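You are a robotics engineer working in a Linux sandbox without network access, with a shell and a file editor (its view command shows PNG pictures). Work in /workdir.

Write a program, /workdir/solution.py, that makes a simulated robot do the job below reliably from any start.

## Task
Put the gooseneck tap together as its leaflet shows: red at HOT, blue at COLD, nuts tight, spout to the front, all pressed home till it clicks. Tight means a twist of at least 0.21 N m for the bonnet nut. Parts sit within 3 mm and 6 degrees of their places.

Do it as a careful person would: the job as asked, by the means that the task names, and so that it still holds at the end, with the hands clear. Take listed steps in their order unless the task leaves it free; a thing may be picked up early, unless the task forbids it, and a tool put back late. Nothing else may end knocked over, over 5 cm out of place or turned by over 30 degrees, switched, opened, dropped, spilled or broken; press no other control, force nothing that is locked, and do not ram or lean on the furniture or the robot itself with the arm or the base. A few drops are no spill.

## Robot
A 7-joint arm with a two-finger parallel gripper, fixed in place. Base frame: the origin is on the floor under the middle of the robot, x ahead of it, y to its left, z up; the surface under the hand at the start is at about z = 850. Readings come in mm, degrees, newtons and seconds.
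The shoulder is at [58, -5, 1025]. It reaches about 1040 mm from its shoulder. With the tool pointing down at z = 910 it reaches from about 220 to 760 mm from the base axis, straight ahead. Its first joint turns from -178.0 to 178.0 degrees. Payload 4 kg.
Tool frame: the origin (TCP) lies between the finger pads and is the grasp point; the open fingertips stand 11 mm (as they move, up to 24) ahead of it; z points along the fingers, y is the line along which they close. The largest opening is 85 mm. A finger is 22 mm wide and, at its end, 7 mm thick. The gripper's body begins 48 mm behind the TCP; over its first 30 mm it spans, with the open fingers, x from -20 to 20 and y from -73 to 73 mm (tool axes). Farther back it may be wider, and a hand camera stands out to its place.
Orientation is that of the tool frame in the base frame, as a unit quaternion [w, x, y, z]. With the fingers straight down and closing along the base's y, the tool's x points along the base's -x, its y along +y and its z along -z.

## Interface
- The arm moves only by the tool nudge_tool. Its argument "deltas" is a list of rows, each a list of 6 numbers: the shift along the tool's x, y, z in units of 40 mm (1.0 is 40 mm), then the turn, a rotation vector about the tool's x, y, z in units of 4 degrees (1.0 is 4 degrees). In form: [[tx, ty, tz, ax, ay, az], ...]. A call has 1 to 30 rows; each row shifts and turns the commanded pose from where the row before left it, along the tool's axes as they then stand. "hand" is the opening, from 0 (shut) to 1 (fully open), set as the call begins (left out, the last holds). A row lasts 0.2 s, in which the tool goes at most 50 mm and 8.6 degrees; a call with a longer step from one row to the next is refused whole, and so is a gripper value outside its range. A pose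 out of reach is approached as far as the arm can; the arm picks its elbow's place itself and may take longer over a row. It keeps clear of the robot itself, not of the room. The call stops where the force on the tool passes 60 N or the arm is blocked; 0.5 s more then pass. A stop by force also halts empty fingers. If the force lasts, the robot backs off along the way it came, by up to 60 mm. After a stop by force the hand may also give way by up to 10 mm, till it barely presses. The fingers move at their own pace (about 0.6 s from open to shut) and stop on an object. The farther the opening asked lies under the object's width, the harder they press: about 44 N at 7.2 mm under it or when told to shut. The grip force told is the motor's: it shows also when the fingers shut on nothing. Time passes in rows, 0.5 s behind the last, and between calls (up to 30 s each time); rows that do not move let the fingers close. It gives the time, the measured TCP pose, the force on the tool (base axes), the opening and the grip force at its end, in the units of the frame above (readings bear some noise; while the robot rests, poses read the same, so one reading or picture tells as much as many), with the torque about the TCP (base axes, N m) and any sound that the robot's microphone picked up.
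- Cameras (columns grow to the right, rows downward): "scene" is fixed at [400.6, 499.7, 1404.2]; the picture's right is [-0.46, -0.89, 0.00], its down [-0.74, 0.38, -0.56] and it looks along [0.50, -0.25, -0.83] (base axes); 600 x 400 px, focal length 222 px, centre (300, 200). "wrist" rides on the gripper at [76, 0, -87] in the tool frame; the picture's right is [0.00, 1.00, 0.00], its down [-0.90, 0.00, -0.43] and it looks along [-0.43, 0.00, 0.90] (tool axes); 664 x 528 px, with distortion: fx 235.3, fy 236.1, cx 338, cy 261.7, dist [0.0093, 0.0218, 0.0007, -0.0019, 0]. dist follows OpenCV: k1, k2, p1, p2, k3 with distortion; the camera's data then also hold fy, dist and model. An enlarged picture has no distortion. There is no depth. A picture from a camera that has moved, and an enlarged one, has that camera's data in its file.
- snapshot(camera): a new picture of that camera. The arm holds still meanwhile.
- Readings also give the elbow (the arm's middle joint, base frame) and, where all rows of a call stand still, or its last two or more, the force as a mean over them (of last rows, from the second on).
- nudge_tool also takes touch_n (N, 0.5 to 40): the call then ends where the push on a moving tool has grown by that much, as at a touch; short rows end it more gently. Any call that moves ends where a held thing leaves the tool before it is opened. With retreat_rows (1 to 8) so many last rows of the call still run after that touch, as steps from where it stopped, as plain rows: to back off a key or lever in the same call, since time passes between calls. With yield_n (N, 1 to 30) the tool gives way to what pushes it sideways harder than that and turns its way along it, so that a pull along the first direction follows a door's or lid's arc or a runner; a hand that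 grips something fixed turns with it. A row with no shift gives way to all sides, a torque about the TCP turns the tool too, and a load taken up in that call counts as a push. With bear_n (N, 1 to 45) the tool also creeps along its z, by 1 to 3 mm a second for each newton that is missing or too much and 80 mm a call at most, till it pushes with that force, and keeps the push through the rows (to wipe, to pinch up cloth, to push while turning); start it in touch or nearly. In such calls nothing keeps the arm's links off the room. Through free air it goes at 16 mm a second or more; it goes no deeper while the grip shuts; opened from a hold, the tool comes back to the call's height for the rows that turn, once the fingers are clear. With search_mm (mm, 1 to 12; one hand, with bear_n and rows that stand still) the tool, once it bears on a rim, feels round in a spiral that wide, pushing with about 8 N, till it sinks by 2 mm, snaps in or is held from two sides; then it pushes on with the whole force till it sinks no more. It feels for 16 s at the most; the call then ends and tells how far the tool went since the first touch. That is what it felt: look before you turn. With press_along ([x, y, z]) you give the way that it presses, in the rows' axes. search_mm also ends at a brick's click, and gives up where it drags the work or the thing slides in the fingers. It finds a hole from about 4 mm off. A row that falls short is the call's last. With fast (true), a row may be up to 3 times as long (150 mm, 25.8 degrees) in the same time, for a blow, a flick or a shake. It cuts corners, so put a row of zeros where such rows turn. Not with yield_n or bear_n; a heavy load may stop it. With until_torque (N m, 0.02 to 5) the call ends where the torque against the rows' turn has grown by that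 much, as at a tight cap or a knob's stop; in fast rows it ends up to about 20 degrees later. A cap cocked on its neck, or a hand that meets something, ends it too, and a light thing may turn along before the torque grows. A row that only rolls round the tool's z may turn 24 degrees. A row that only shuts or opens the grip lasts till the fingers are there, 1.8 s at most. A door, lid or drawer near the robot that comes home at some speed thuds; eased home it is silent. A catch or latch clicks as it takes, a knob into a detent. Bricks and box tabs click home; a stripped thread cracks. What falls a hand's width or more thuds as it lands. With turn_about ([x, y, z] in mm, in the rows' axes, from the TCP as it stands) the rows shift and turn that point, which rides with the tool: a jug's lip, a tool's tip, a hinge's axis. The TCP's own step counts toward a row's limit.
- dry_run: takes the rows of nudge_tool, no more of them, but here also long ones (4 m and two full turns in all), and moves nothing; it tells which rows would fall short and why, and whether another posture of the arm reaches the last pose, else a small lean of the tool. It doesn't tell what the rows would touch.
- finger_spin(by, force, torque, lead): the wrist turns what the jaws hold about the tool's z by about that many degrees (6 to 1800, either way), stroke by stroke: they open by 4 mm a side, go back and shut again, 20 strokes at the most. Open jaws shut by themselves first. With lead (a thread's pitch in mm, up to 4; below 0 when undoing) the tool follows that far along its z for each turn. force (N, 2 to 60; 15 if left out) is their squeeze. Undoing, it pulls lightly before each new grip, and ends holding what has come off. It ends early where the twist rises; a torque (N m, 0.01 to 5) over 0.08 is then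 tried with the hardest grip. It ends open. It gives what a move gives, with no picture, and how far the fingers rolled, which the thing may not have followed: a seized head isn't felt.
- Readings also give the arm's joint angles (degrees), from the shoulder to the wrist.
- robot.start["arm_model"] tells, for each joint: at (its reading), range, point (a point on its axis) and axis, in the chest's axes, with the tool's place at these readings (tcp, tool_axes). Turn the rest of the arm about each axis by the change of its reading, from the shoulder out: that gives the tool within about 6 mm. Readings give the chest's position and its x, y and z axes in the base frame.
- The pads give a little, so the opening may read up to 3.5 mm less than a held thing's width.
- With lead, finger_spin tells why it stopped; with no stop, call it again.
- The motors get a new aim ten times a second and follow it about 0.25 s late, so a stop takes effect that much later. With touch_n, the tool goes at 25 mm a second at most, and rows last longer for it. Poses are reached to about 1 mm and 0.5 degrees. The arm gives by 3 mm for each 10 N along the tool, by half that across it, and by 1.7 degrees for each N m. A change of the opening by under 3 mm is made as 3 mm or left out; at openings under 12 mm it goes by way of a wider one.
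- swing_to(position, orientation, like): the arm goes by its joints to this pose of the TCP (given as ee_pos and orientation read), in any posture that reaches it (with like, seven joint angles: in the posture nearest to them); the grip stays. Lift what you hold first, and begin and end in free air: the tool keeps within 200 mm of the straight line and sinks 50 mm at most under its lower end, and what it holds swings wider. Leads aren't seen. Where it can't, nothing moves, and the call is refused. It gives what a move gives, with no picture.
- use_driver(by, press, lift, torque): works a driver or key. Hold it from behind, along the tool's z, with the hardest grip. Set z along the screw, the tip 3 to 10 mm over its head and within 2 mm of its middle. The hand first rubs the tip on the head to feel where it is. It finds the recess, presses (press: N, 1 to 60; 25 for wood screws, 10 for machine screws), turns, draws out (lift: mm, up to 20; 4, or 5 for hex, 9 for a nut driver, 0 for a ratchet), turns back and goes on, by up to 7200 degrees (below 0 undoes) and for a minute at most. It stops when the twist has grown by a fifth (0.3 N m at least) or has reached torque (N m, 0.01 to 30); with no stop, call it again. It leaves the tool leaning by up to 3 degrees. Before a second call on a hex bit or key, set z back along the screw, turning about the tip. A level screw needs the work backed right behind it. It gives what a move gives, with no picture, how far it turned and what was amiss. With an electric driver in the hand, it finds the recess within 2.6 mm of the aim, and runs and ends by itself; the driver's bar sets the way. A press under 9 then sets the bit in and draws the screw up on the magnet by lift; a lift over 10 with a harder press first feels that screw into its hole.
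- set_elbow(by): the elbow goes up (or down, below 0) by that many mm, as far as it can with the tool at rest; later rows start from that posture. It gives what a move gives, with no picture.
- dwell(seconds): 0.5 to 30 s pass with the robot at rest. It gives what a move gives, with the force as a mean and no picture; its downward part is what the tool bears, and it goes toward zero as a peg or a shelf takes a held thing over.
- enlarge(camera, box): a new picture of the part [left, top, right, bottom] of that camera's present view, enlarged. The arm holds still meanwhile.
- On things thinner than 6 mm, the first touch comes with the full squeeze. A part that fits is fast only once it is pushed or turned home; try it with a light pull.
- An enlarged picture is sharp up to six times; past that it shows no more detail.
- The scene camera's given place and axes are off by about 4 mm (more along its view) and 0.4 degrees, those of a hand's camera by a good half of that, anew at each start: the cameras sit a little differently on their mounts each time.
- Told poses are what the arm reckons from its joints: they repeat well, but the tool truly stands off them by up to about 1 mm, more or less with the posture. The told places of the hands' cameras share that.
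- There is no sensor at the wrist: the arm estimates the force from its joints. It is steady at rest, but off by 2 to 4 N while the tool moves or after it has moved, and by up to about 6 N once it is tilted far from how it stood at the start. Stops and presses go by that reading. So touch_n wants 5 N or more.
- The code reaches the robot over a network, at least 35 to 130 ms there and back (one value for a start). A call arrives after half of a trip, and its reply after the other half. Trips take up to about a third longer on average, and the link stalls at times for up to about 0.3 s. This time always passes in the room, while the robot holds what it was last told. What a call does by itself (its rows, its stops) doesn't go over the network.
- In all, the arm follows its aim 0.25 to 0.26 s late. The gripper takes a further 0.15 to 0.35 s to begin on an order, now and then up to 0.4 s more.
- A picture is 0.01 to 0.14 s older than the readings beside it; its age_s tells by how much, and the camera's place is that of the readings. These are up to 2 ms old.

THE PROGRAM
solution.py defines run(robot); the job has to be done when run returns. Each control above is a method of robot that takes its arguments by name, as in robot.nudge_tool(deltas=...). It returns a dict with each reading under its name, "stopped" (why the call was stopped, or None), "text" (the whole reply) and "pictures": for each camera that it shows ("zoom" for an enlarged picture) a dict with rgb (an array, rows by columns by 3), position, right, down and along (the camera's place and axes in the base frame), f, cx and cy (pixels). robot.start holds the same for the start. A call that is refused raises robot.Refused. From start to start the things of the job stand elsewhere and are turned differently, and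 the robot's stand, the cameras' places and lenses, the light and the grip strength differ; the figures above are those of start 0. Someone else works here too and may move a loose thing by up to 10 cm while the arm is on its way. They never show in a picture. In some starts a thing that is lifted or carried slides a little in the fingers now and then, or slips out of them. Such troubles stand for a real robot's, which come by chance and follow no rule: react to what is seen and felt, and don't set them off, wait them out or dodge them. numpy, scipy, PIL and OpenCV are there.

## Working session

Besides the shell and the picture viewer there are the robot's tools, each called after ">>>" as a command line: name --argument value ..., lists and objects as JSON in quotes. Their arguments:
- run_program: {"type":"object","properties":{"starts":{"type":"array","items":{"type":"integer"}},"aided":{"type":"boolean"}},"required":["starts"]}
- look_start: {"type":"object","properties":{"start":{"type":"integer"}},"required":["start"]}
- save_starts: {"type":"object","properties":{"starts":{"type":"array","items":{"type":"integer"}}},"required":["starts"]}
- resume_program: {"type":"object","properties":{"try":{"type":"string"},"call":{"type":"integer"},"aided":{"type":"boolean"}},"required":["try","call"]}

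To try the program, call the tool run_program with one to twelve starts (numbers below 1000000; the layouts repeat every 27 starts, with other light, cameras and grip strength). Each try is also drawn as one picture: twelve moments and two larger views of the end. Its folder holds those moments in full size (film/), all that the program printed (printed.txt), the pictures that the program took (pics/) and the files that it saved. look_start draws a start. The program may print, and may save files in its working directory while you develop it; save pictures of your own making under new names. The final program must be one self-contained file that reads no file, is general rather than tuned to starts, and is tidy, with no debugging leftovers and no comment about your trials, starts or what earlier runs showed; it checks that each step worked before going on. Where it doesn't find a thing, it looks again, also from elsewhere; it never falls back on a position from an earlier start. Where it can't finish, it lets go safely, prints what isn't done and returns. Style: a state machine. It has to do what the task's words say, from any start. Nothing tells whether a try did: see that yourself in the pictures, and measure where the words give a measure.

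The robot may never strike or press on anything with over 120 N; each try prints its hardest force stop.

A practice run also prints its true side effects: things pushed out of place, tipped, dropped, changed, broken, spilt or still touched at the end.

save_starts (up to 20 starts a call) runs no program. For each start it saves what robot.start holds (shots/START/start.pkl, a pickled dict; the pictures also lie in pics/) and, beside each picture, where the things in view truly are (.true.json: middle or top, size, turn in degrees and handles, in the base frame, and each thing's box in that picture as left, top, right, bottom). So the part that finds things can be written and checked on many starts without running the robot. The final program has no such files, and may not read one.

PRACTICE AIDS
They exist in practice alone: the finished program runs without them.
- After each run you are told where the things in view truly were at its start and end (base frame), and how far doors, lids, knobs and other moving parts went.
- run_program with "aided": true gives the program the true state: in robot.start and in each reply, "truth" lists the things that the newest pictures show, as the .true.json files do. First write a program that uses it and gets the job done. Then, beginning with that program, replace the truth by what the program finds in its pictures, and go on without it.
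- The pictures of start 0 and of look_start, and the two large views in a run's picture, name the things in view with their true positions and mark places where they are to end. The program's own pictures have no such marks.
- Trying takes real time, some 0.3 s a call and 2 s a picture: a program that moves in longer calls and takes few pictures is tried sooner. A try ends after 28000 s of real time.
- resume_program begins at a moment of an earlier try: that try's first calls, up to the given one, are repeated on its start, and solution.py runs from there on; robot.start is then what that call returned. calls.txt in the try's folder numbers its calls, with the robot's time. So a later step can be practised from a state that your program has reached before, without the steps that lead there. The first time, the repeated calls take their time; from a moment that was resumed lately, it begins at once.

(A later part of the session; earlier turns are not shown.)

```bash
cd /workdir; cat src/c_vision.py src/d_arm.py
```

```text
# ---------------------------------------------------------------------------------------------
# Vision: edges of a shape are matched with edges in pictures
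# ---------------------------------------------------------------------------------------------

def told_pose(picture):
    axes = np.array([picture["right"], picture["down"], picture["along"]]).T
    return Pose(picture["position"], Rotation.from_matrix(axes).as_matrix())


class View:
    """An undistorted picture with the pose of its camera. `screens` are the hand and its load, as (shape, pose)."""

    def __init__(self, picture, camera, screens=()):
        self.rgb, self.f = picture["rgb"], picture["f"]
        self.centre = np.array([picture["cx"], picture["cy"]])
        self.size = np.array(self.rgb.shape[1::-1])
        self.camera, self.screens = camera, list(screens)
        self.image = np.sqrt(self.rgb.astype(np.float32) * 255)
        self.smooth = cv2.GaussianBlur(self.image, (0, 0), 1.0)
        self.fields = {}

    def project(self, points):
        q = self.camera.local(points)
        return self.centre + self.f * q[..., :2] / np.maximum(q[..., 2:], 1)

    def on_level(self, pixels, z):
        """Where the rays through these pixels meet the height z."""
        flat = (np.asarray(pixels, float) - self.centre) / self.f
        rays = np.concatenate([flat, np.ones_like(flat[..., :1])], -1) @ self.camera.R.T
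        return self.camera.p + rays * (z - self.camera.p[2]) / np.minimum(rays[..., 2:], -1e-3)

    def inside(self, pixels, margin=4):
        u, v = pixels[..., 0], pixels[..., 1]
        return (u > margin) & (v > margin) & (u < self.size[0] - 1 - margin) & (v < self.size[1] - 1 - margin)

    def pixels_per_mm(self, point):
        return self.f / max(self.camera.local(point)[2], 1)

    @staticmethod
    def sample(image, pixels):
        flat = pixels.reshape(-1, 2).astype(np.float32)
        padded = np.pad(flat, ((0, 1024 - len(flat) % 1024), (0, 0))).reshape(-1, 1024, 2)
        values = cv2.remap(image, padded, None, cv2.INTER_LINEAR, borderMode=cv2.BORDER_REPLICATE)
        return values.reshape(padded.size // 2, -1)[:len(flat)].reshape(pixels.shape[:-1] + image.shape[2:])

    def field(self, blur):
        """The doubled direction of the edges at each pixel, near unit length on a clear edge."""
        blur = 2 ** (round(2 * np.log2(max(blur, 0.7))) / 2)
        if blur not in self.fields:
            image = cv2.GaussianBlur(self.image, (0, 0), blur)
            gx, gy = (cv2.Sobel(image, cv2.CV_32F, *d) * (blur + 0.7) / 8 for d in ((1, 0), (0, 1)))
            xx, yy, xy = (gx * gx).sum(2), (gy * gy).sum(2), (gx * gy).sum(2)
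            self.fields[blur] = (np.dstack([xx - yy, 2 * xy]) / (xx + yy + 60)[..., None]).astype(np.float32)
        return self.fields[blur]

    def paints(self):
        """For each paint, how much each pixel looks like it, from 0 to 1."""
        r, g, b = np.log(cv2.GaussianBlur(self.rgb.astype(np.float32), (0, 0), 1.0) + 8).transpose(2, 0, 1)
        return {"red": np.clip((r - g - 0.65 - np.maximum(g - b - 0.3, 0)) / 0.3, 0, 1),
                "blue": np.clip((b - g - 0.22) / 0.12, 0, 1),
                "metal": np.clip((r - b + 0.1) / 0.15, 0, 1)}

    def paint_near(self, paint):
        if paint not in self.fields:
            self.fields[paint] = cv2.dilate(self.paints[paint], np.ones((int(self.f / 40) + 1,) * 2, np.uint8))
        return self.fields[paint]

    def directions(self, points, tangents):
        pixels = self.project(points)
        return pixels, unit(self.project(points + 0.1 * tangents) - pixels)

    def shows(self, points, things):
        """Which points lie in the picture, hidden neither by the hand nor by `things`; they are on the first of these."""
        seen = self.inside(self.project(points))
        rays = unit(self.camera.p - points)
        steps = np.r_[np.arange(0.8, 12, 1.2), np.arange(12, 50, 2.5), np.arange(50, 150, 5)]
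        samples = points[:, None] + rays[:, None] * steps[:, None]
        for shape, pose in things + [s for s in self.screens if s[0] is not things[0][0]]:
            near = seen[:, None] & (norm(samples - pose @ shape.middle) < shape.radius + 1)
            near &= steps < norm(self.camera.p - points)[:, None] - 30
            if near.any():
                seen[np.nonzero(near)[0][shape.contains(pose.local(samples[near]))]] = False
        return seen

    def visible_edges(self, shape, pose, others=()):
        """Points and tangents, in the shape's own frame, of the edges that this view shows."""
        points, tangents = shape.edges(pose.local(self.camera.p))
        seen = self.shows(pose @ points, [(shape, pose), *others])
        return points[seen], tangents[seen]

    def support(self, points, tangents, shifts, blur):
        """For each shift and each of these edge points: how much the picture has such an edge, and whether it is in it."""
        along = self.directions(points + shifts.mean(0), tangents)[1]
        x, y, z = (np.add.outer(a, b, dtype=np.float32)
                   for a, b in zip((shifts @ self.camera.R).T, self.camera.local(points).T))
        z = self.f / np.maximum(z, 1)
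        pixels = np.dstack([x * z + float(self.centre[0]), y * z + float(self.centre[1])])
        found = self.sample(self.field(blur * self.pixels_per_mm(points.mean(0) + shifts.mean(0))), pixels)
        support = found[..., 0] * (along[:, 1] ** 2 - along[:, 0] ** 2) - found[..., 1] * 2 * along.prod(1)
        inside = self.inside(pixels)
        return support * inside, inside

    def nearest_edges(self, points, tangents, reach):
        """Searches across each edge; gives the pixels found, the normals and the edges' weights."""
        pixels, along = self.directions(points, tangents)
        normals = np.c_[-along[:, 1], along[:, 0]]
        steps = np.arange(-reach - 1.5, reach + 1.6, 0.5)
        across = pixels[:, None] + steps[:, None] * normals[:, None]
        profile = sum(self.sample(self.smooth, across + d * along[:, None]) for d in (-1.5, 0, 1.5)) / 3
        slope, steps = norm(profile[:, 2:] - profile[:, :-2]), steps[2:-2]
        before, here, after = slope[:, :-2], slope[:, 1:-1], slope[:, 2:]
        merit = np.where((here >= before) & (here > after), np.sqrt(here) / (1 + (steps / reach) ** 2), 0)
        best = np.arange(len(points)), merit.argmax(1)
        bend = np.minimum(before[best] - 2 * here[best] + after[best], -1e-6)
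        offset = steps[best[1]] + np.clip(0.25 * (before[best] - after[best]) / bend, -0.5, 0.5)
        weight = np.clip((here[best] - 2) / 6, 0, 1) * (merit[best] > 0) * self.inside(pixels)
        return pixels + offset[:, None] * normals, normals, weight


def match(shape, pose, views, shifts, blur, others=(), limit=None):
    """How well the shape fits the views at each shift: about 0 by chance, toward 1 where it is."""
    total, count = np.zeros(len(shifts)), np.zeros(len(shifts))
    for view in views:
        points, tangents = view.visible_edges(shape, pose, others)
        stride = len(points) // limit + 1 if limit else 1
        if len(points):
            support, inside = view.support(pose @ points[::stride], tangents[::stride] @ pose.R.T, shifts, blur)
            total, count = total + support.sum(1), count + inside.sum(1)
    return total / np.maximum(count, max(0.6 * count.max(), 15))


def quality(shape, pose, views, others=()):
    """How well the shape fits the views just there. Its edges have to fit in all directions, which
    keeps a mere straight line from passing for a long part."""
    total, count = np.zeros(6), np.zeros(6)
    for view in views:
        points, tangents = view.visible_edges(shape, pose, others)
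        if len(points):
            points, tangents = pose @ points, tangents @ pose.R.T
            shares = (tangents @ level(np.arange(0, 180, 30)).T) ** 4
            total += view.support(points, tangents, np.zeros((1, 3)), 0.2)[0][0] @ shares
            count += shares.sum(0)
    return min(total.sum() / max(count.sum(), 30), 0.15 + (total / np.maximum(count, 2)).min())


def paint_share(shape, pose, views, others=()):
    """How much of the shape's painted faces has the expected colour in the views; 1 is as much as can be asked."""
    if not shape.paint:
        return 1.
    values, surface = [], pose @ np.vstack([s.surface(3) for s in shape.solids if s.paint == shape.paint])
    for view in views:
        points = surface[view.shows(surface, [(shape, pose), *others])]
        values += list(view.sample(view.paints[shape.paint], view.project(points)))
    # Glossy faces mirror what is around them, so that only some of them show their own colour.
    return np.mean(values or [0]) / {"red": 0.5, "blue": 0.3, "metal": 0.2}[shape.paint]


def refine(shape, pose, views, spread, others=(), reaches=(1.5, 1, 0.6, 0.4), expected=None, axes=np.eye(3)):
    """Fits the pose to the edges near it. `spread` tells how far it may be from the `expected`
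    pose: three lengths along and three angles about the `axes`."""
    expected = expected or pose
    prior = np.kron(np.eye(2), axes.T) / np.array(spread, float)[:, None]
    for reach in reaches:
        rows, errors = [], []
        for view in views:
            points, tangents = view.visible_edges(shape, pose, others)
            if len(points) < 5:
                continue
            points, scale = pose @ points, view.pixels_per_mm(pose @ shape.middle)
            found, normals, weight = view.nearest_edges(points, tangents @ pose.R.T, max(reach * scale, 1.5))
            pixels = view.project(points)
            slopes = np.stack([((view.project(points + 0.01 * e) - pixels) * normals).sum(1) for e in np.eye(3)], 1)
            slopes *= 100 / scale
            weight = np.sqrt(weight * min(1, 40 / len(points))) / np.hypot(0.1, 0.5 / scale)
            rows.append(np.c_[slopes, np.radians(np.cross(points - pose.p, slopes)), weight])
            errors.append(((found - pixels) * normals).sum(1) / scale)
        if not rows:
            break
        rows, errors, step = np.vstack(rows), np.concatenate(errors), np.zeros(6)
        away = prior @ np.r_[expected.p - pose.p, rotvec(expected.R @ pose.R.T)]
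        for width in (0.7 * reach, 0.4 * reach, 0.3 * reach, 0.3 * reach):
            weight = rows[:, 6] / np.hypot(1, (errors - rows[:, :6] @ step) / width)
            step = np.linalg.lstsq(np.vstack([rows[:, :6] * weight[:, None], prior]),
                                   np.r_[errors * weight, away], rcond=None)[0]
        pose = pose.turned(rot(step[3:])).shifted(step[:3])
    return pose


def search(shape, guesses, views, radius, step, others=(), keep=1):
    """The best horizontal shifts of the guessed poses within a radius, as (score, pose)."""
    shifts, found = disc(radius, step), []
    for guess in guesses:
        scores = match(shape, guess, views, shifts, 0.45 * step, others, limit=150)
        found.append((scores.max(), guess.shifted(shifts[scores.argmax()])))
    return sorted(found, key=lambda f: -f[0])[:keep]


def outline_from_above(shape, pose, limit):
    """Some of the edges that show from straight above, as points and tangents."""
    points, tangents = shape.edges(pose.local(pose @ shape.middle + 350 * UP))
    above = points[:, None] + np.arange(0.8, 60, 1.2)[:, None] * pose.R[2]
    seen = np.nonzero(~shape.contains(above).any(1))[0]
    seen = seen[np.linspace(0, len(seen) - 1, min(limit, len(seen))).astype(int)]
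    return pose @ points[seen], tangents[seen] @ pose.R.T


def scan(shape, guesses, views, places, step, count):
    """The `count` likeliest of the guessed poses when moved to any of the places, well apart from each other."""
    found = []
    for guess in guesses:
        points, tangents = outline_from_above(shape, guess, 36 + int(shape.radius / 2))
        total, seen = np.zeros(len(places)), np.zeros(len(places))
        for view in views if len(points) else ():
            pixels = view.project(guess @ shape.middle + places)
            inside = view.inside(pixels, 10)
            seen += inside
            if shape.paint in ("red", "blue"):
                inside[inside] = view.sample(view.paint_near(shape.paint), pixels[inside]) > 0.5
            tiles = (places[:, :2] // 120) @ (1, 100)
            for tile in np.unique(tiles[inside]):
                chosen = inside & (tiles == tile)
                total[chosen] += view.support(points, tangents, places[chosen], 0.5 * step)[0].mean(1)
        scores = total / (seen + 0.4)
        found += [(scores[i], guess.shifted(places[i])) for i in np.argsort(-scores)[:40 * count] if scores[i] > 0.1]
    best = []
    for _, pose in sorted(found, key=lambda f: -f[0]):
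        if len(best) < count and all(norm(pose @ shape.middle - other @ shape.middle) > max(8, shape.radius / 4)
                                     or angle_between(pose.axis, other.axis) > 40 for other in best):
            best.append(pose)
    return best


# ---------------------------------------------------------------------------------------------
# The arm
# ---------------------------------------------------------------------------------------------

class Setback(Exception):
    """A step has not worked; the job looks again and goes on from what it sees."""


def blend(start, goal, step, turn_step, long_way=False):
    """Poses from just after `start` to `goal`; the turn about the vertical may go the long way round."""
    spin = wrap(goal.yaw - start.yaw)
    spin -= long_way * np.copysign(360, spin)
    rest = rotvec(rot(-UP * spin) @ goal.R @ start.R.T)
    count = int(max(norm(goal.p - start.p) / step, (abs(spin) + norm(rest)) / turn_step)) + 1
    return [Pose(start.p + (goal.p - start.p) * t, rot(UP * spin * t) @ rot(rest * t) @ start.R)
            for t in np.arange(1, count + 1) / count]


class Kinematics:
    """Foretells the joint angles, so that paths stay within reach and clear of the joints' limits."""

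    def __init__(self, start):
        model = start["arm_model"]
        chest = Pose(start["chest position"], np.array(start["chest axes"]).T)
        self.at, self.limits = np.array(model["at"]), np.array(model["range"])
        self.limits[3] = 14, 132    # the elbow neither stretched out nor folded onto the arm
        self.points, self.axes = chest @ model["point"], unit(model["axis"] @ chest.R.T)
        self.tool = chest @ Pose(model["tcp"], np.array(model["tool_axes"]).T)

    def forward(self, joints):
        R, shift, points, axes = np.eye(3), np.zeros(3), [], []
        for turn, point, axis in zip(rot(self.axes * (joints - self.at)[:, None]), self.points, self.axes):
            points.append(R @ point + shift)
            axes.append(R @ axis)
            R, shift = R @ turn, shift + R @ (point - turn @ point)
        return Pose(shift, R) @ self.tool, np.array(points), np.array(axes)

    def solve(self, pose, joints, free=np.ones(7)):
        """The joint angles nearest to the given ones that bring the tool to the pose, or None."""
        for _ in range(25):
            tool, points, axes = self.forward(joints)
            error = np.r_[(pose.p - tool.p) / 300, np.radians(rotvec(pose.R @ tool.R.T))]
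            if np.abs(error).max() < 2e-3:
                return joints
            J = np.c_[np.cross(axes, tool.p - points) / 300, axes].T * free
            step = np.degrees(J.T @ np.linalg.solve(J @ J.T + 1e-3 * np.eye(6), error))
            joints = joints + step * min(1, 25 / np.abs(step).max())
        return None

    def margin(self, joints):
        """How many degrees the joints are from their limits."""
        return -np.inf if joints is None else min((joints - self.limits[:, 0]).min(), (self.limits[:, 1] - joints).min())

    def posture(self, pose):
        """The joint angles at this pose with the elbow up, or None."""
        wrist = pose.p - 310 * pose.axis
        if norm(wrist - self.points[1]) > 735:
            return None
        joints = np.array([heading(wrist), 30, 0, 80, 0, 70, 0.])
        joints[6] = wrap(self.forward(joints)[0].yaw - pose.yaw)
        joints = self.solve(pose, joints, free=np.array([1, 1, 0, 1, 1, 1, 1]))
        return None if joints is None else wrap(joints)

    def track(self, poses, joints):
        """The joint angles after following the poses, or None where the arm could not."""
        least = min(3, self.margin(joints) - 1)
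        for pose in poses:
            joints = self.solve(pose, joints)
            if self.margin(joints) < least:
                return None
        return joints


class Arm:
    """Moves the robot through poses, and keeps its latest readings."""

    def __init__(self, robot):
        self.robot, self.kinematics = robot, Kinematics(robot.start)
        self.clicks = 0
        self.read(robot.start)
        self.aim = self.tool

    def read(self, reply):
        w, x, y, z = reply["orientation"]
        self.tool = Pose(reply["ee_pos"], Rotation.from_quat([x, y, z, w]).as_matrix())
        self.joints, self.opening = np.array(reply["joint angles"]), reply["gripper_width"]
        self.force, self.moment = np.array(reply["contact_force"]), np.array(reply["moment"])
        self.text = reply["text"]
        self.stopped = bool(reply["stopped"]) or "out of reach" in self.text
        self.clicks += any(line.startswith("heard") and ("snap" in line or "click" in line)
                           for line in self.text.splitlines())

    def call(self, control, **arguments):
        self.read(getattr(self.robot, control)(**arguments))
        self.aim = self.tool

    def follow(self, poses, **options):
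        """Goes through the poses, one row each; tells whether it came to the end."""
        for first in range(0, len(poses), 30):
            rows, aim = [], self.aim
            for pose in poses[first:first + 30]:
                rows.append(np.r_[aim.local(pose.p) / 40, rotvec(aim.R.T @ pose.R) / 4].tolist())
                aim = pose
            self.call("nudge_tool", deltas=rows, **options)
            if self.stopped:
                return False
            # Rows count from the commanded pose, which friction keeps a little off the measured one.
            if "bear_n" not in options and norm(aim.p - self.tool.p) < 2:
                self.aim = aim.turned(rot(0.2 * rotvec(self.tool.R @ aim.R.T))).shifted(0.2 * (self.tool.p - aim.p))
        return True

    def move(self, goal, step=20, **options):
        return self.follow(blend(self.aim, goal, step, 6) + [goal], **options)

    def wait(self, rows, **options):
        return self.follow([self.aim] * rows, **options)

    def set_hand(self, opening):
        self.wait(2, hand=float(np.clip(opening / FULL_OPENING, 0, 1)))

    def press(self, force, poses=None, **options):
        """Bears straight down with that force, at rest or through the poses."""
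        self.follow(poses or [self.aim] * 4, bear_n=force, press_along=(-self.aim.R[2]).tolist(), **options)

    def raise_elbow(self):
        """The elbow sinks sideways as the arm works; this brings it back to the top."""
        upright = self.kinematics.posture(self.tool)
        if self.kinematics.margin(upright) > 5 and abs(self.joints[2]) > 35:
            self.call("set_elbow", by=200)

    def swing_to(self, tool):
        """Goes to the pose by the joints, into the posture with the elbow up."""
        x, y, z, w = Rotation.from_matrix(tool.R).as_quat().tolist()
        self.call("swing_to", position=tool.p.tolist(), orientation=[w, x, y, z],
                  like=self.kinematics.posture(tool).tolist())
```

```bash
cd /workdir; cat src/e_bench.py src/f_eye.py src/h_planner.py
```

```text
# ---------------------------------------------------------------------------------------------
# The bench as far as it is known, and clear paths over it
# ---------------------------------------------------------------------------------------------

class Thing:
    def __init__(self, shape, pose=None):
        self.shape, self.pose = shape, pose

    @property
    def middle(self):
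        return self.pose @ self.shape.middle

    @property
    def points(self):
        return self.pose @ self.shape.surface

    @property
    def foot(self):
        """The point under its middle, at the height on which it rests."""
        return np.r_[self.middle[:2], self.points[:, 2].min()]


class Part(Thing):
    """A part of the tap, or a tray."""

    def __init__(self, kind):
        super().__init__(kind.shape)
        self.kind = kind
        self.upright = kind.shape.radius > 15    # whether it may be taken to stand as it is assembled
        self.failed_grips = []    # the tool's axes where it has gripped in vain
        self.decoys = []          # places where something only looked like this part

    @property
    def rests(self):
        return self.kind.rests[:1 if self.upright else None]

    @property
    def stowed(self):
        return bool(self.kind.holder) and self.pose.tilt < 20


class Obstacles:
    def __init__(self, things, floor):
        self.points, self.floor = np.vstack([t.points for t in things] + [np.zeros((1, 3))]), floor
        self.tree = cKDTree(self.points)

    def from_hand(self, tool, opening):
        """The hand's distance from the things; its palm and camera also count against the trays' rims."""
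        hand = hand_at(round(opening))
        near = self.points[self.tree.query_ball_point(tool @ (0, 0, -130), 270)]
        lowest = (tool @ hand.corners[hand.corners[:, 2] < -45])[:, 2].min()
        return min(hand.distance(tool.local(near)), lowest - self.floor - TRAY_RIM)

    def from_shape(self, shape, pose):
        return self.tree.query(pose @ shape.surface[::2], distance_upper_bound=60)[0].min() - 2


class Bench:
    """Knows what stands where and what the hand holds, and takes the hand from place to place."""
    ROOM = 18
    HOME = Pose((420, 60, 1200), pointing_down(-150))

    def __init__(self, arm):
        self.arm, self.things, self.table = arm, [], TABLE_HEIGHT
        self.held, self.hold, self.grasp = None, None, None    # the part in the hand, how, and its pose in the tool's frame
        self.trays = {kind: Part(kind) for kind in (PARTS_TRAY, TRIM_TRAY)}
        self.headroom = 150    # the height over the table at which things may stand unseen

    def standing(self, *but):
        return [t for t in self.things if t.pose is not None and t is not self.held and t not in but]

    def obstacles(self, *but):
        return Obstacles(self.standing(*but), self.table)

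    def height(self, tool):
        """How far the hand and its load would be over the headroom, at that pose."""
        points = hand_at(round(self.arm.opening)).corners
        if self.held:
            points = np.vstack([points, self.grasp @ self.held.shape.surface])
        return (tool @ points)[:, 2].min() - self.table - self.headroom

    def clearance(self, tool, obstacles):
        """The room around the hand as it is now, with what it holds, if it were at that pose."""
        room = min(obstacles.from_hand(tool, self.arm.opening), self.height(tool))
        return min(room, obstacles.from_shape(self.held.shape, tool @ self.grasp)) if self.held else room

    def above(self, tool, least=0):
        """The first pose straight over this one, higher by `least` at least, that is clear enough to travel from."""
        goal, obstacles = tool.shifted(UP * max(least, self.ROOM - self.height(tool))), self.obstacles()
        while self.clearance(goal, obstacles) < 10:
            goal = goal.shifted(UP * 10)
        return goal

    def detours(self, start, goal):
        """Lists of corners from start to goal: the straight way first, then ever higher and nearer to the robot."""
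        yield [goal]
        for rise, reach in ((0, 900), (40, 900), (90, 680), (40, 600), (140, 600), (90, 480), (200, 520)):
            height = min(max(start.p[2], goal.p[2]) + rise, self.table + 350)
            up, over = (Pose(np.r_[end.p[:2] * min(1, reach / norm(end.p[:2])), max(height, end.p[2])], end.R)
                        for end in (start, goal))
            yield [up, over, goal]
            middle = level(heading(up.p + over.p)) * 460 + UP * height
            yield [up, Pose(middle, pointing_down(heading(middle) + 180)), over, goal]

    def route(self, goal):
        """A clear path to the goal that the arm can follow, as a list of poses; or None."""
        arm, obstacles = self.arm, self.obstacles()
        ends = [(end.p, self.clearance(end, obstacles)) for end in (arm.aim, goal)]

        def clear(pose):
            needed = min([self.ROOM] + [min(room - 1, 9) + 0.1 * norm((pose.p - end)[:2]) for end, room in ends])
            over_table = pose.p[0] > min(arm.aim.p[0], goal.p[0], 400) - 15
            return (over_table or not self.held) and self.clearance(pose, obstacles) >= needed

        for corners in self.detours(arm.aim, goal):
            path, start, joints = [], arm.aim, arm.joints
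            for corner in corners:
                for long_way in (False, True)[:1 + (abs(wrap(corner.yaw - start.yaw)) > 1)]:
                    leg = blend(start, corner, 24 if self.held else 35, 7.5, long_way)
                    after = arm.kinematics.track(leg[::-2][::-1], joints)
                    if after is not None and all(map(clear, leg)):
                        path, start, joints = path + leg + [corner], corner, after
                        break
                else:
                    break
            else:
                return path + [goal]
        return None

    def travel(self, goal):
        """Takes the hand to the goal; tells whether there was a way."""
        self.arm.raise_elbow()
        path = self.route(goal)
        if path and not self.arm.follow(path):
            raise Setback("the arm was stopped on its way")
        return bool(path)

    def withdraw(self):
        """Lifts the hand straight up until it is clear."""
        self.arm.move(self.above(self.arm.aim), 15)

    def go_home(self):
        """Swings the arm, high over everything, into its upright posture."""
        arm = self.arm
        reach = min(1, 450 / norm(arm.aim.p[:2]))
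        high = Pose(np.r_[arm.aim.p[:2] * reach, self.HOME.p[2]], pointing_down(arm.aim.yaw))
        if not self.travel(high):
            arm.move(Pose(np.r_[arm.aim.p[:2], high.p[2]], arm.aim.R))
        if arm.tool.p[2] > high.p[2] - 30:
            arm.swing_to(self.HOME)


# ---------------------------------------------------------------------------------------------
# Looking with the hand camera
# ---------------------------------------------------------------------------------------------

class Eye:
    def __init__(self, arm, bench):
        self.arm, self.bench = arm, bench
        self.lens = arm.robot.start["pictures"]["wrist"]
        self.error = Pose()    # how the camera truly sits, relative to how it is told to sit
        self.offsets = []      # of the camera's told place from the tool's

    def take(self, point, radius):
        """An enlarged picture of a ball around the point, from where the hand is."""
        (height, width), f = self.lens["rgb"].shape[:2], self.lens["f"]
        q = (self.arm.tool @ MOUNT @ self.error).local(point)
        half = np.clip(radius * f * norm(q) / q[2] ** 2, height / 12, height / 2 - 2) * np.array([width / height, 1])
        centre = np.clip((self.lens["cx"], self.lens["cy"]) + f * q[:2] / q[2], half, (width, height) - half)
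        box = np.round(np.r_[centre - half, centre + half]).astype(int).tolist()
        picture = self.arm.robot.enlarge(camera="wrist", box=box)["pictures"]["zoom"]
        told = told_pose(picture)
        self.offsets.append(told.p - (told @ MOUNT.inverse()).R @ MOUNT.p - self.arm.tool.p)
        told = told.shifted(-np.median(self.offsets, 0))
        screens = [(hand_at(round(self.arm.opening)), self.arm.tool)]
        if self.bench.held:
            screens.append((self.bench.held.shape, self.arm.tool @ self.bench.grasp))
        return View(picture, told @ self.error, screens)

    def viewpoints(self, point, radius, distance, earlier, yaw, pitch):
        """Tool poses that see the ball from another side than the earlier views do, the handiest first."""
        slants, sides, scales = (g.ravel() for g in np.meshgrid((8, 20, 32, 44), np.arange(0, 360, 20), (1, 1.25, 1.6)))
        rays = level(sides) * np.sin(np.radians(slants))[:, None] + UP * np.cos(np.radians(slants))[:, None]
        cost = 2 * np.abs(slants - 26) + 300 * (scales - 1)
        for view in earlier:
            cost = cost + 25 * np.maximum(35 - np.degrees(np.arccos(rays @ unit(view.camera.p - point) * 0.9999)), 0)
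        eyes, now, found = point + rays * distance * scales[:, None], self.arm.aim, []
        spread = np.degrees(np.arcsin(np.minimum(radius / distance / scales, 1)))
        for turn, lean in itertools.product(np.arange(-180, 180, 20), (0, -20, 20) if pitch is None else (pitch,)):
            R = pointing_down(now.yaw + turn, lean)
            across, down = np.degrees(np.arctan2((-rays @ R @ MOUNT.R)[:, :2].T, -rays @ R @ MOUNT.axis))
            fits = (np.abs(across) + spread < 45) & (down - spread > -44) & (down + spread < 10)
            places = eyes - R @ MOUNT.p
            effort = 0.4 * norm(places - now.p) + 3 * abs(lean) + np.abs(across) + np.abs(down + 15)
            effort += 0.7 * abs(turn) if yaw is None else 10 * abs(wrap(now.yaw + turn - yaw))
            found += [(c, p, R) for c, p in zip((cost + effort)[fits], places[fits])]
        return (Pose(p, R) for _, p, R in sorted(found, key=lambda f: f[0]))

    def look(self, point, radius, distance=220, earlier=(), yaw=None, pitch=None):
        """Goes to where the ball around the point can be seen well, and takes its picture; None if it can't."""
        bench, kinematics = self.bench, self.arm.kinematics
        obstacles, tries = bench.obstacles(), 0
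        screens = obstacles.points[(norm(obstacles.points - point) > radius) & (obstacles.points[:, 2] > point[2])] - point
        for tool in self.viewpoints(point, radius, distance, earlier, yaw, pitch):
            if bench.height(tool) < bench.ROOM or kinematics.margin(kinematics.posture(tool)) < 12:
                continue
            if bench.clearance(tool, obstacles) < bench.ROOM:
                continue
            ray = unit(tool @ MOUNT.p - point)
            if (norm(screens - np.outer(screens @ ray, ray)) < min(0.4 * radius, 15)).sum() > 5:
                continue
            if bench.travel(tool):
                return self.take(point, radius)
            tries += 1
            if tries > 8:
                break
        return None

    def looks(self, point, radius, distance=220, earlier=()):
        """Two pictures of the ball, from different sides."""
        first = self.look(point, radius, distance, earlier)
        second = first and self.look(point, radius, distance, [*earlier, first])
        if not second:
            raise Setback("there is no place to look from")
        return [first, second]

    def sweep(self, x, yaw):
        """Overlapping pictures of the whole bench, from high over the line at x."""
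        views, R = [], pointing_down(yaw)
        for y in np.linspace(-330, 570, 8)[::1 if self.arm.tool.p[1] < 120 else -1]:
            place = np.array([x, y, TABLE_HEIGHT + 360]) - R @ MOUNT.p
            place[:2] *= min(1, 590 / norm(place[:2]))
            if self.bench.travel(Pose(place, R)):
                views.append(self.take(np.array([x, y, TABLE_HEIGHT + 15]), 205))
        return views

    def calibrate(self, body):
        """Finds how the camera sits on its mount, from views of the tap body at several turns of the hand.
        Gives the body's fit in the worst of these views."""
        views, top, self.error = [], body.pose @ (0, 0, 55), Pose()
        for turn, pitch in ((45, 0), (135, 0), (180, -25), (225, 0), (270, 25), (315, 0)):
            view = self.look(top, 75, 230, views[-2:], heading(top) + turn, pitch)
            views += [view] if view else []
        if len(views) < 4:
            return 0
        told = [view.camera for view in views]
        poses = [refine(BODY, search(BODY, [body.pose], [view], 9, 1)[0][1], [view], (9, 9, 3, 0.3, 0.3, 3))
                 for view in views]
        x = np.r_[body.pose.p, body.pose.yaw, np.zeros(6)]

        def errors(x):
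            body.pose, self.error = spun(x[3], x[:3]), Pose(x[4:7], rot(x[7:]))
            values = [[(x[2] - TABLE_HEIGHT) / 1.5], x[4:7] / 4, x[7:] / 0.5]
            for view, camera, (points, found, normals, weight) in zip(views, told, edges):
                view.camera = camera @ self.error
                across = ((view.project(body.pose @ points) - found) * normals).sum(1)
                values.append(across * weight / view.pixels_per_mm(top) / 0.4)
            return np.concatenate(values)

        for reach in (0.8, 0.8, 0.6):
            edges = []
            for view, pose in zip(views, poses):
                points, tangents = view.visible_edges(BODY, pose)
                edges.append((points, *view.nearest_edges(pose @ points, tangents @ pose.R.T, reach * view.pixels_per_mm(top))))
            x = least_squares(errors, x, loss="soft_l1", f_scale=0.5).x
            errors(x)
            poses = [body.pose] * len(views)
        self.bench.table = body.pose.p[2]
        return min(quality(BODY, body.pose, [view]) for view in views)


# ---------------------------------------------------------------------------------------------
# Choosing grips
# ---------------------------------------------------------------------------------------------

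# `release` is the tilt at which the part is to be set down, or None if it goes straight to its seat.
Plan = collections.namedtuple("Plan", "cost hold grip opening release")


class Planner:
    """A grip is the tool's pose in the part's frame. The hand always comes straight down to it."""
    STEEPEST = 62    # the most that the hand may be pitched close to the table

    def __init__(self, bench):
        self.bench, self.kinematics = bench, bench.arm.kinematics

    def strain(self, tool, opening, obstacles):
        """How awkward it is to come down to this pose: 0 if easy, infinite if it can't be done."""
        margin = min(self.kinematics.margin(self.kinematics.posture(tool.shifted(UP * rise))) for rise in (0, 85))
        if margin < 7:
            return np.inf
        room = min(obstacles.from_hand(tool.shifted(UP * rise), opening) for rise in (0, 20, 45, 80))
        return np.inf if room < 1 else max(0, 25 - margin) + 4 * max(0, 9 - room)

    def handiest(self, tools, opening, obstacles):
        """The indices of those tool poses that can be reached, the handiest first."""
        costs = [self.strain(tool, opening, obstacles) + 0.02 * abs(wrap(tool.yaw - self.bench.arm.tool.yaw))
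                 for tool in tools]
        return [i for i in np.argsort(costs) if costs[i] < np.inf]

    @staticmethod
    def sides(part):
        """The holds, each with a heading of the hand, at which the fingers close on the part level."""
        high_side, sides = heading(part.pose.R[2]), []
        for hold in part.kind.holds:
            if not 14 < part.pose.tilt < 166:
                sides += [(hold, side) for side in hold.sides]
            elif hold.sides is ALL_ROUND:
                sides += [(hold, high_side), (hold, high_side + 180)]
            else:
                sides += [(hold, side) for side in hold.sides if abs(wrap(side - high_side, 180)) < 16]
        return sides

    def grip(self, part, hold, R, rest, drop):
        """The grip with these tool axes at which the pads cover most of the part, or None. The fingertips stay
        off the surface it lies on, and reach at most `drop` under zero when it is brought to the pose `rest`."""
        if angle_between(part.pose.R @ R[:, 2], -UP) > self.STEEPEST:
            return None
        tip = fingertip(hold.width)
        across, depth = (g.ravel() for g in np.meshgrid(np.arange(-14, 14.1, 1), np.arange(-3, 14.1, 0.5)))
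        places = hold.centre - np.outer(across, R[:, 0]) - np.outer(tip - depth, R[:, 2])
        corners = places[:, None] + np.array([(-PAD_HALF_WIDTH, 0, tip), (PAD_HALF_WIDTH, 0, tip)]) @ R.T
        on_pad = (np.outer(np.linspace(*hold.span, 9), UP) - places[:, None]) @ R
        margins = np.minimum(PAD_HALF_WIDTH - np.abs(on_pad[..., 0]), tip - on_pad[..., 2])
        contact = np.clip(margins / 3, 0, 1).mean(1) * np.ptp(hold.span)
        under = np.maximum(-(rest @ corners)[..., 2].min(1), 0)
        allowed = (under <= drop + 0.01) & ((part.pose @ corners)[..., 2].min(1) > part.foot[2] + 1.2)
        merit = contact - 0.3 * under - 0.05 * np.hypot(across, depth - 8)
        merit[~allowed | (contact < 2.5)] = -np.inf
        grip = Pose(places[merit.argmax()], R)
        if merit.max() == -np.inf or hand_at(round(hold.width + 7)).distance(grip.local(part.kind.shape.surface)) < 0.5:
            return None
        return grip

    def plan(self, part, hold, grip, obstacles, cost, release):
        """The plan to take the part by this grip, with the fingers as wide as there is room for."""
        tool = part.pose @ grip
        cost += hold.cost + 0.02 * abs(wrap(tool.yaw - self.bench.arm.tool.yaw))
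        cost += sum(60 * (tool.R.T @ failed)[1, 1] ** 20 * max(tool.axis @ failed[:, 2], 0) ** 6
                    for failed in part.failed_grips)
        plans = [Plan(cost + self.strain(tool, opening, obstacles) + extra, hold, grip, opening, release)
                 for opening, extra in ((hold.width + 13, 0), (hold.width + 7, 6))]
        return min(plans, key=lambda plan: plan.cost)

    def plans_to_seat(self, part, seat, obstacles):
        """Grips by which the part can be put straight into its seat. The more they lean, the less exact they are."""
        kind, plans, at_seat = part.kind, [], {}
        for lean in (0, 12, 24, 30, 36, 48, 60, 70, 80):
            if min([plan.cost for plan in plans], default=np.inf) < lean ** 2 / 10:
                break
            for pitch, (hold, side) in itertools.product({-lean, lean}, self.sides(part)):
                grip = self.grip(part, hold, pointing_down(side, pitch), Pose(-UP * hold.span[0]), 0)
                if grip is None:
                    continue
                keys = [(hold, pitch, round(side + turn) % 360) for turn in kind.seatings]
                for key, turn in zip(keys, kind.seatings):
                    if key not in at_seat:
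                        at_seat[key] = self.strain(seat @ spun(turn) @ grip, hold.width + 7, obstacles)
                cost = lean ** 2 / 10 + min(at_seat[key] for key in keys)
                if cost < np.inf:
                    plans.append(self.plan(part, hold, grip, obstacles, cost, None))
        return plans

    @staticmethod
    def laid(kind, grip, tilt):
        """The part's pose when the hand pitches it to that tilt and it touches a floor at zero."""
        pitch = np.degrees(np.arctan2(-grip.R[2, 0], -grip.R[2, 2]))
        return kind.shape.resting(pointing_down(0, pitch - np.copysign(tilt, pitch)) @ grip.R.T)

    def spots(self, part, obstacles):
        """The few free places on the trays at which the part is best set down; failing those, its own place."""
        places = [place for tray in self.bench.trays.values() if tray.pose is not None
                  for place in tray.pose @ (disc(110, 10) + UP * TRAY_FLOOR)]
        rooms = [obstacles.tree.query(place)[0] - part.shape.radius for place in places]
        costs = [abs(norm(place[:2]) - 540) + 5 * max(0, 40 - room) for place, room in zip(places, rooms)]
        spots = []
        for i in np.argsort(costs):
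            if len(spots) < 3 and rooms[i] > 0 and all(norm(places[i] - spot) > 80 for spot in spots):
                spots.append(places[i])
        return spots or [part.foot]

    def releases(self, part, hold, grip, tilt, obstacles):
        """Tool poses that set the part down at that tilt. A part that is laid on its side is to point
        where the hand can come from, to stand it up."""
        laid = self.laid(part.kind, grip, tilt)
        if 180 - (laid @ grip).tilt > self.STEEPEST:
            return []
        laid = laid.shifted(UP * max(0, 1.2 - (laid @ grip @ hand_at(round(hold.width)).corners)[:, 2].min()))
        poses = [spun(yaw, spot) @ laid for spot in self.spots(part, obstacles) for yaw in range(0, 360, 30)]
        if 80 < tilt < 100:
            regrips = [Pose(pose @ hold.centre, pointing_down(heading(pose.axis), -55)) for pose in poses]
            poses = [pose for pose, tool in zip(poses, regrips) if self.strain(tool, hold.width + 7, obstacles) < 25]
        return [pose @ grip for pose in poses]

    def plans_to_set_down(self, part, obstacles, toll, plans):
        """Adds grips by which the part can be set down nearer to upright, or else at a handier spot."""
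        now, at_spot = part.pose.tilt, {}
        for tilt, lean in itertools.product(part.kind.releases, (0, 12, 24, 36, 45, 53, 60)):
            base = toll + tilt / 2 + lean ** 2 / 100 + 100 * (tilt > max(now - 35, 0))
            if tilt > now + 45 or min([plan.cost for plan in plans], default=np.inf) < base:
                continue
            pitches = {round(sign * (now + way * lean)) for sign in (-1, 1) for way in (-1, 1)}
            pitches = [pitch for pitch in pitches if abs(abs(pitch) - tilt) <= self.STEEPEST and abs(pitch) <= 180]
            for pitch, (hold, side) in itertools.product(pitches, self.sides(part)):
                R = pointing_down(side, pitch)
                rest = self.laid(part.kind, Pose((0, 0, 0), R), tilt).shifted(-UP * 1.2)
                grip = self.grip(part, hold, R, rest, 7 if tilt else 1)
                if grip is None:
                    continue
                plan = self.plan(part, hold, grip, obstacles, base + (abs(pitch) - tilt) ** 2 / 100, tilt)
                if plan.cost < np.inf and (hold, pitch, tilt) not in at_spot:
                    tools = self.releases(part, hold, grip, tilt, obstacles)
                    strains = [self.strain(tool, hold.width + 10, obstacles) for tool in tools]
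                    at_spot[hold, pitch, tilt] = min(strains, default=np.inf)
                plans.append(plan._replace(cost=plan.cost + at_spot.get((hold, pitch, tilt), np.inf)))
        return plans

    def plans(self, part, seat, toll):
        """All ways to take the part, the handiest first. `toll` is the cost of setting it down on the way."""
        obstacles = self.bench.obstacles(part)
        plans = self.plans_to_set_down(part, obstacles, toll, self.plans_to_seat(part, seat, obstacles))
        return sorted((plan for plan in plans if plan.cost < np.inf), key=lambda plan: plan.cost)
```

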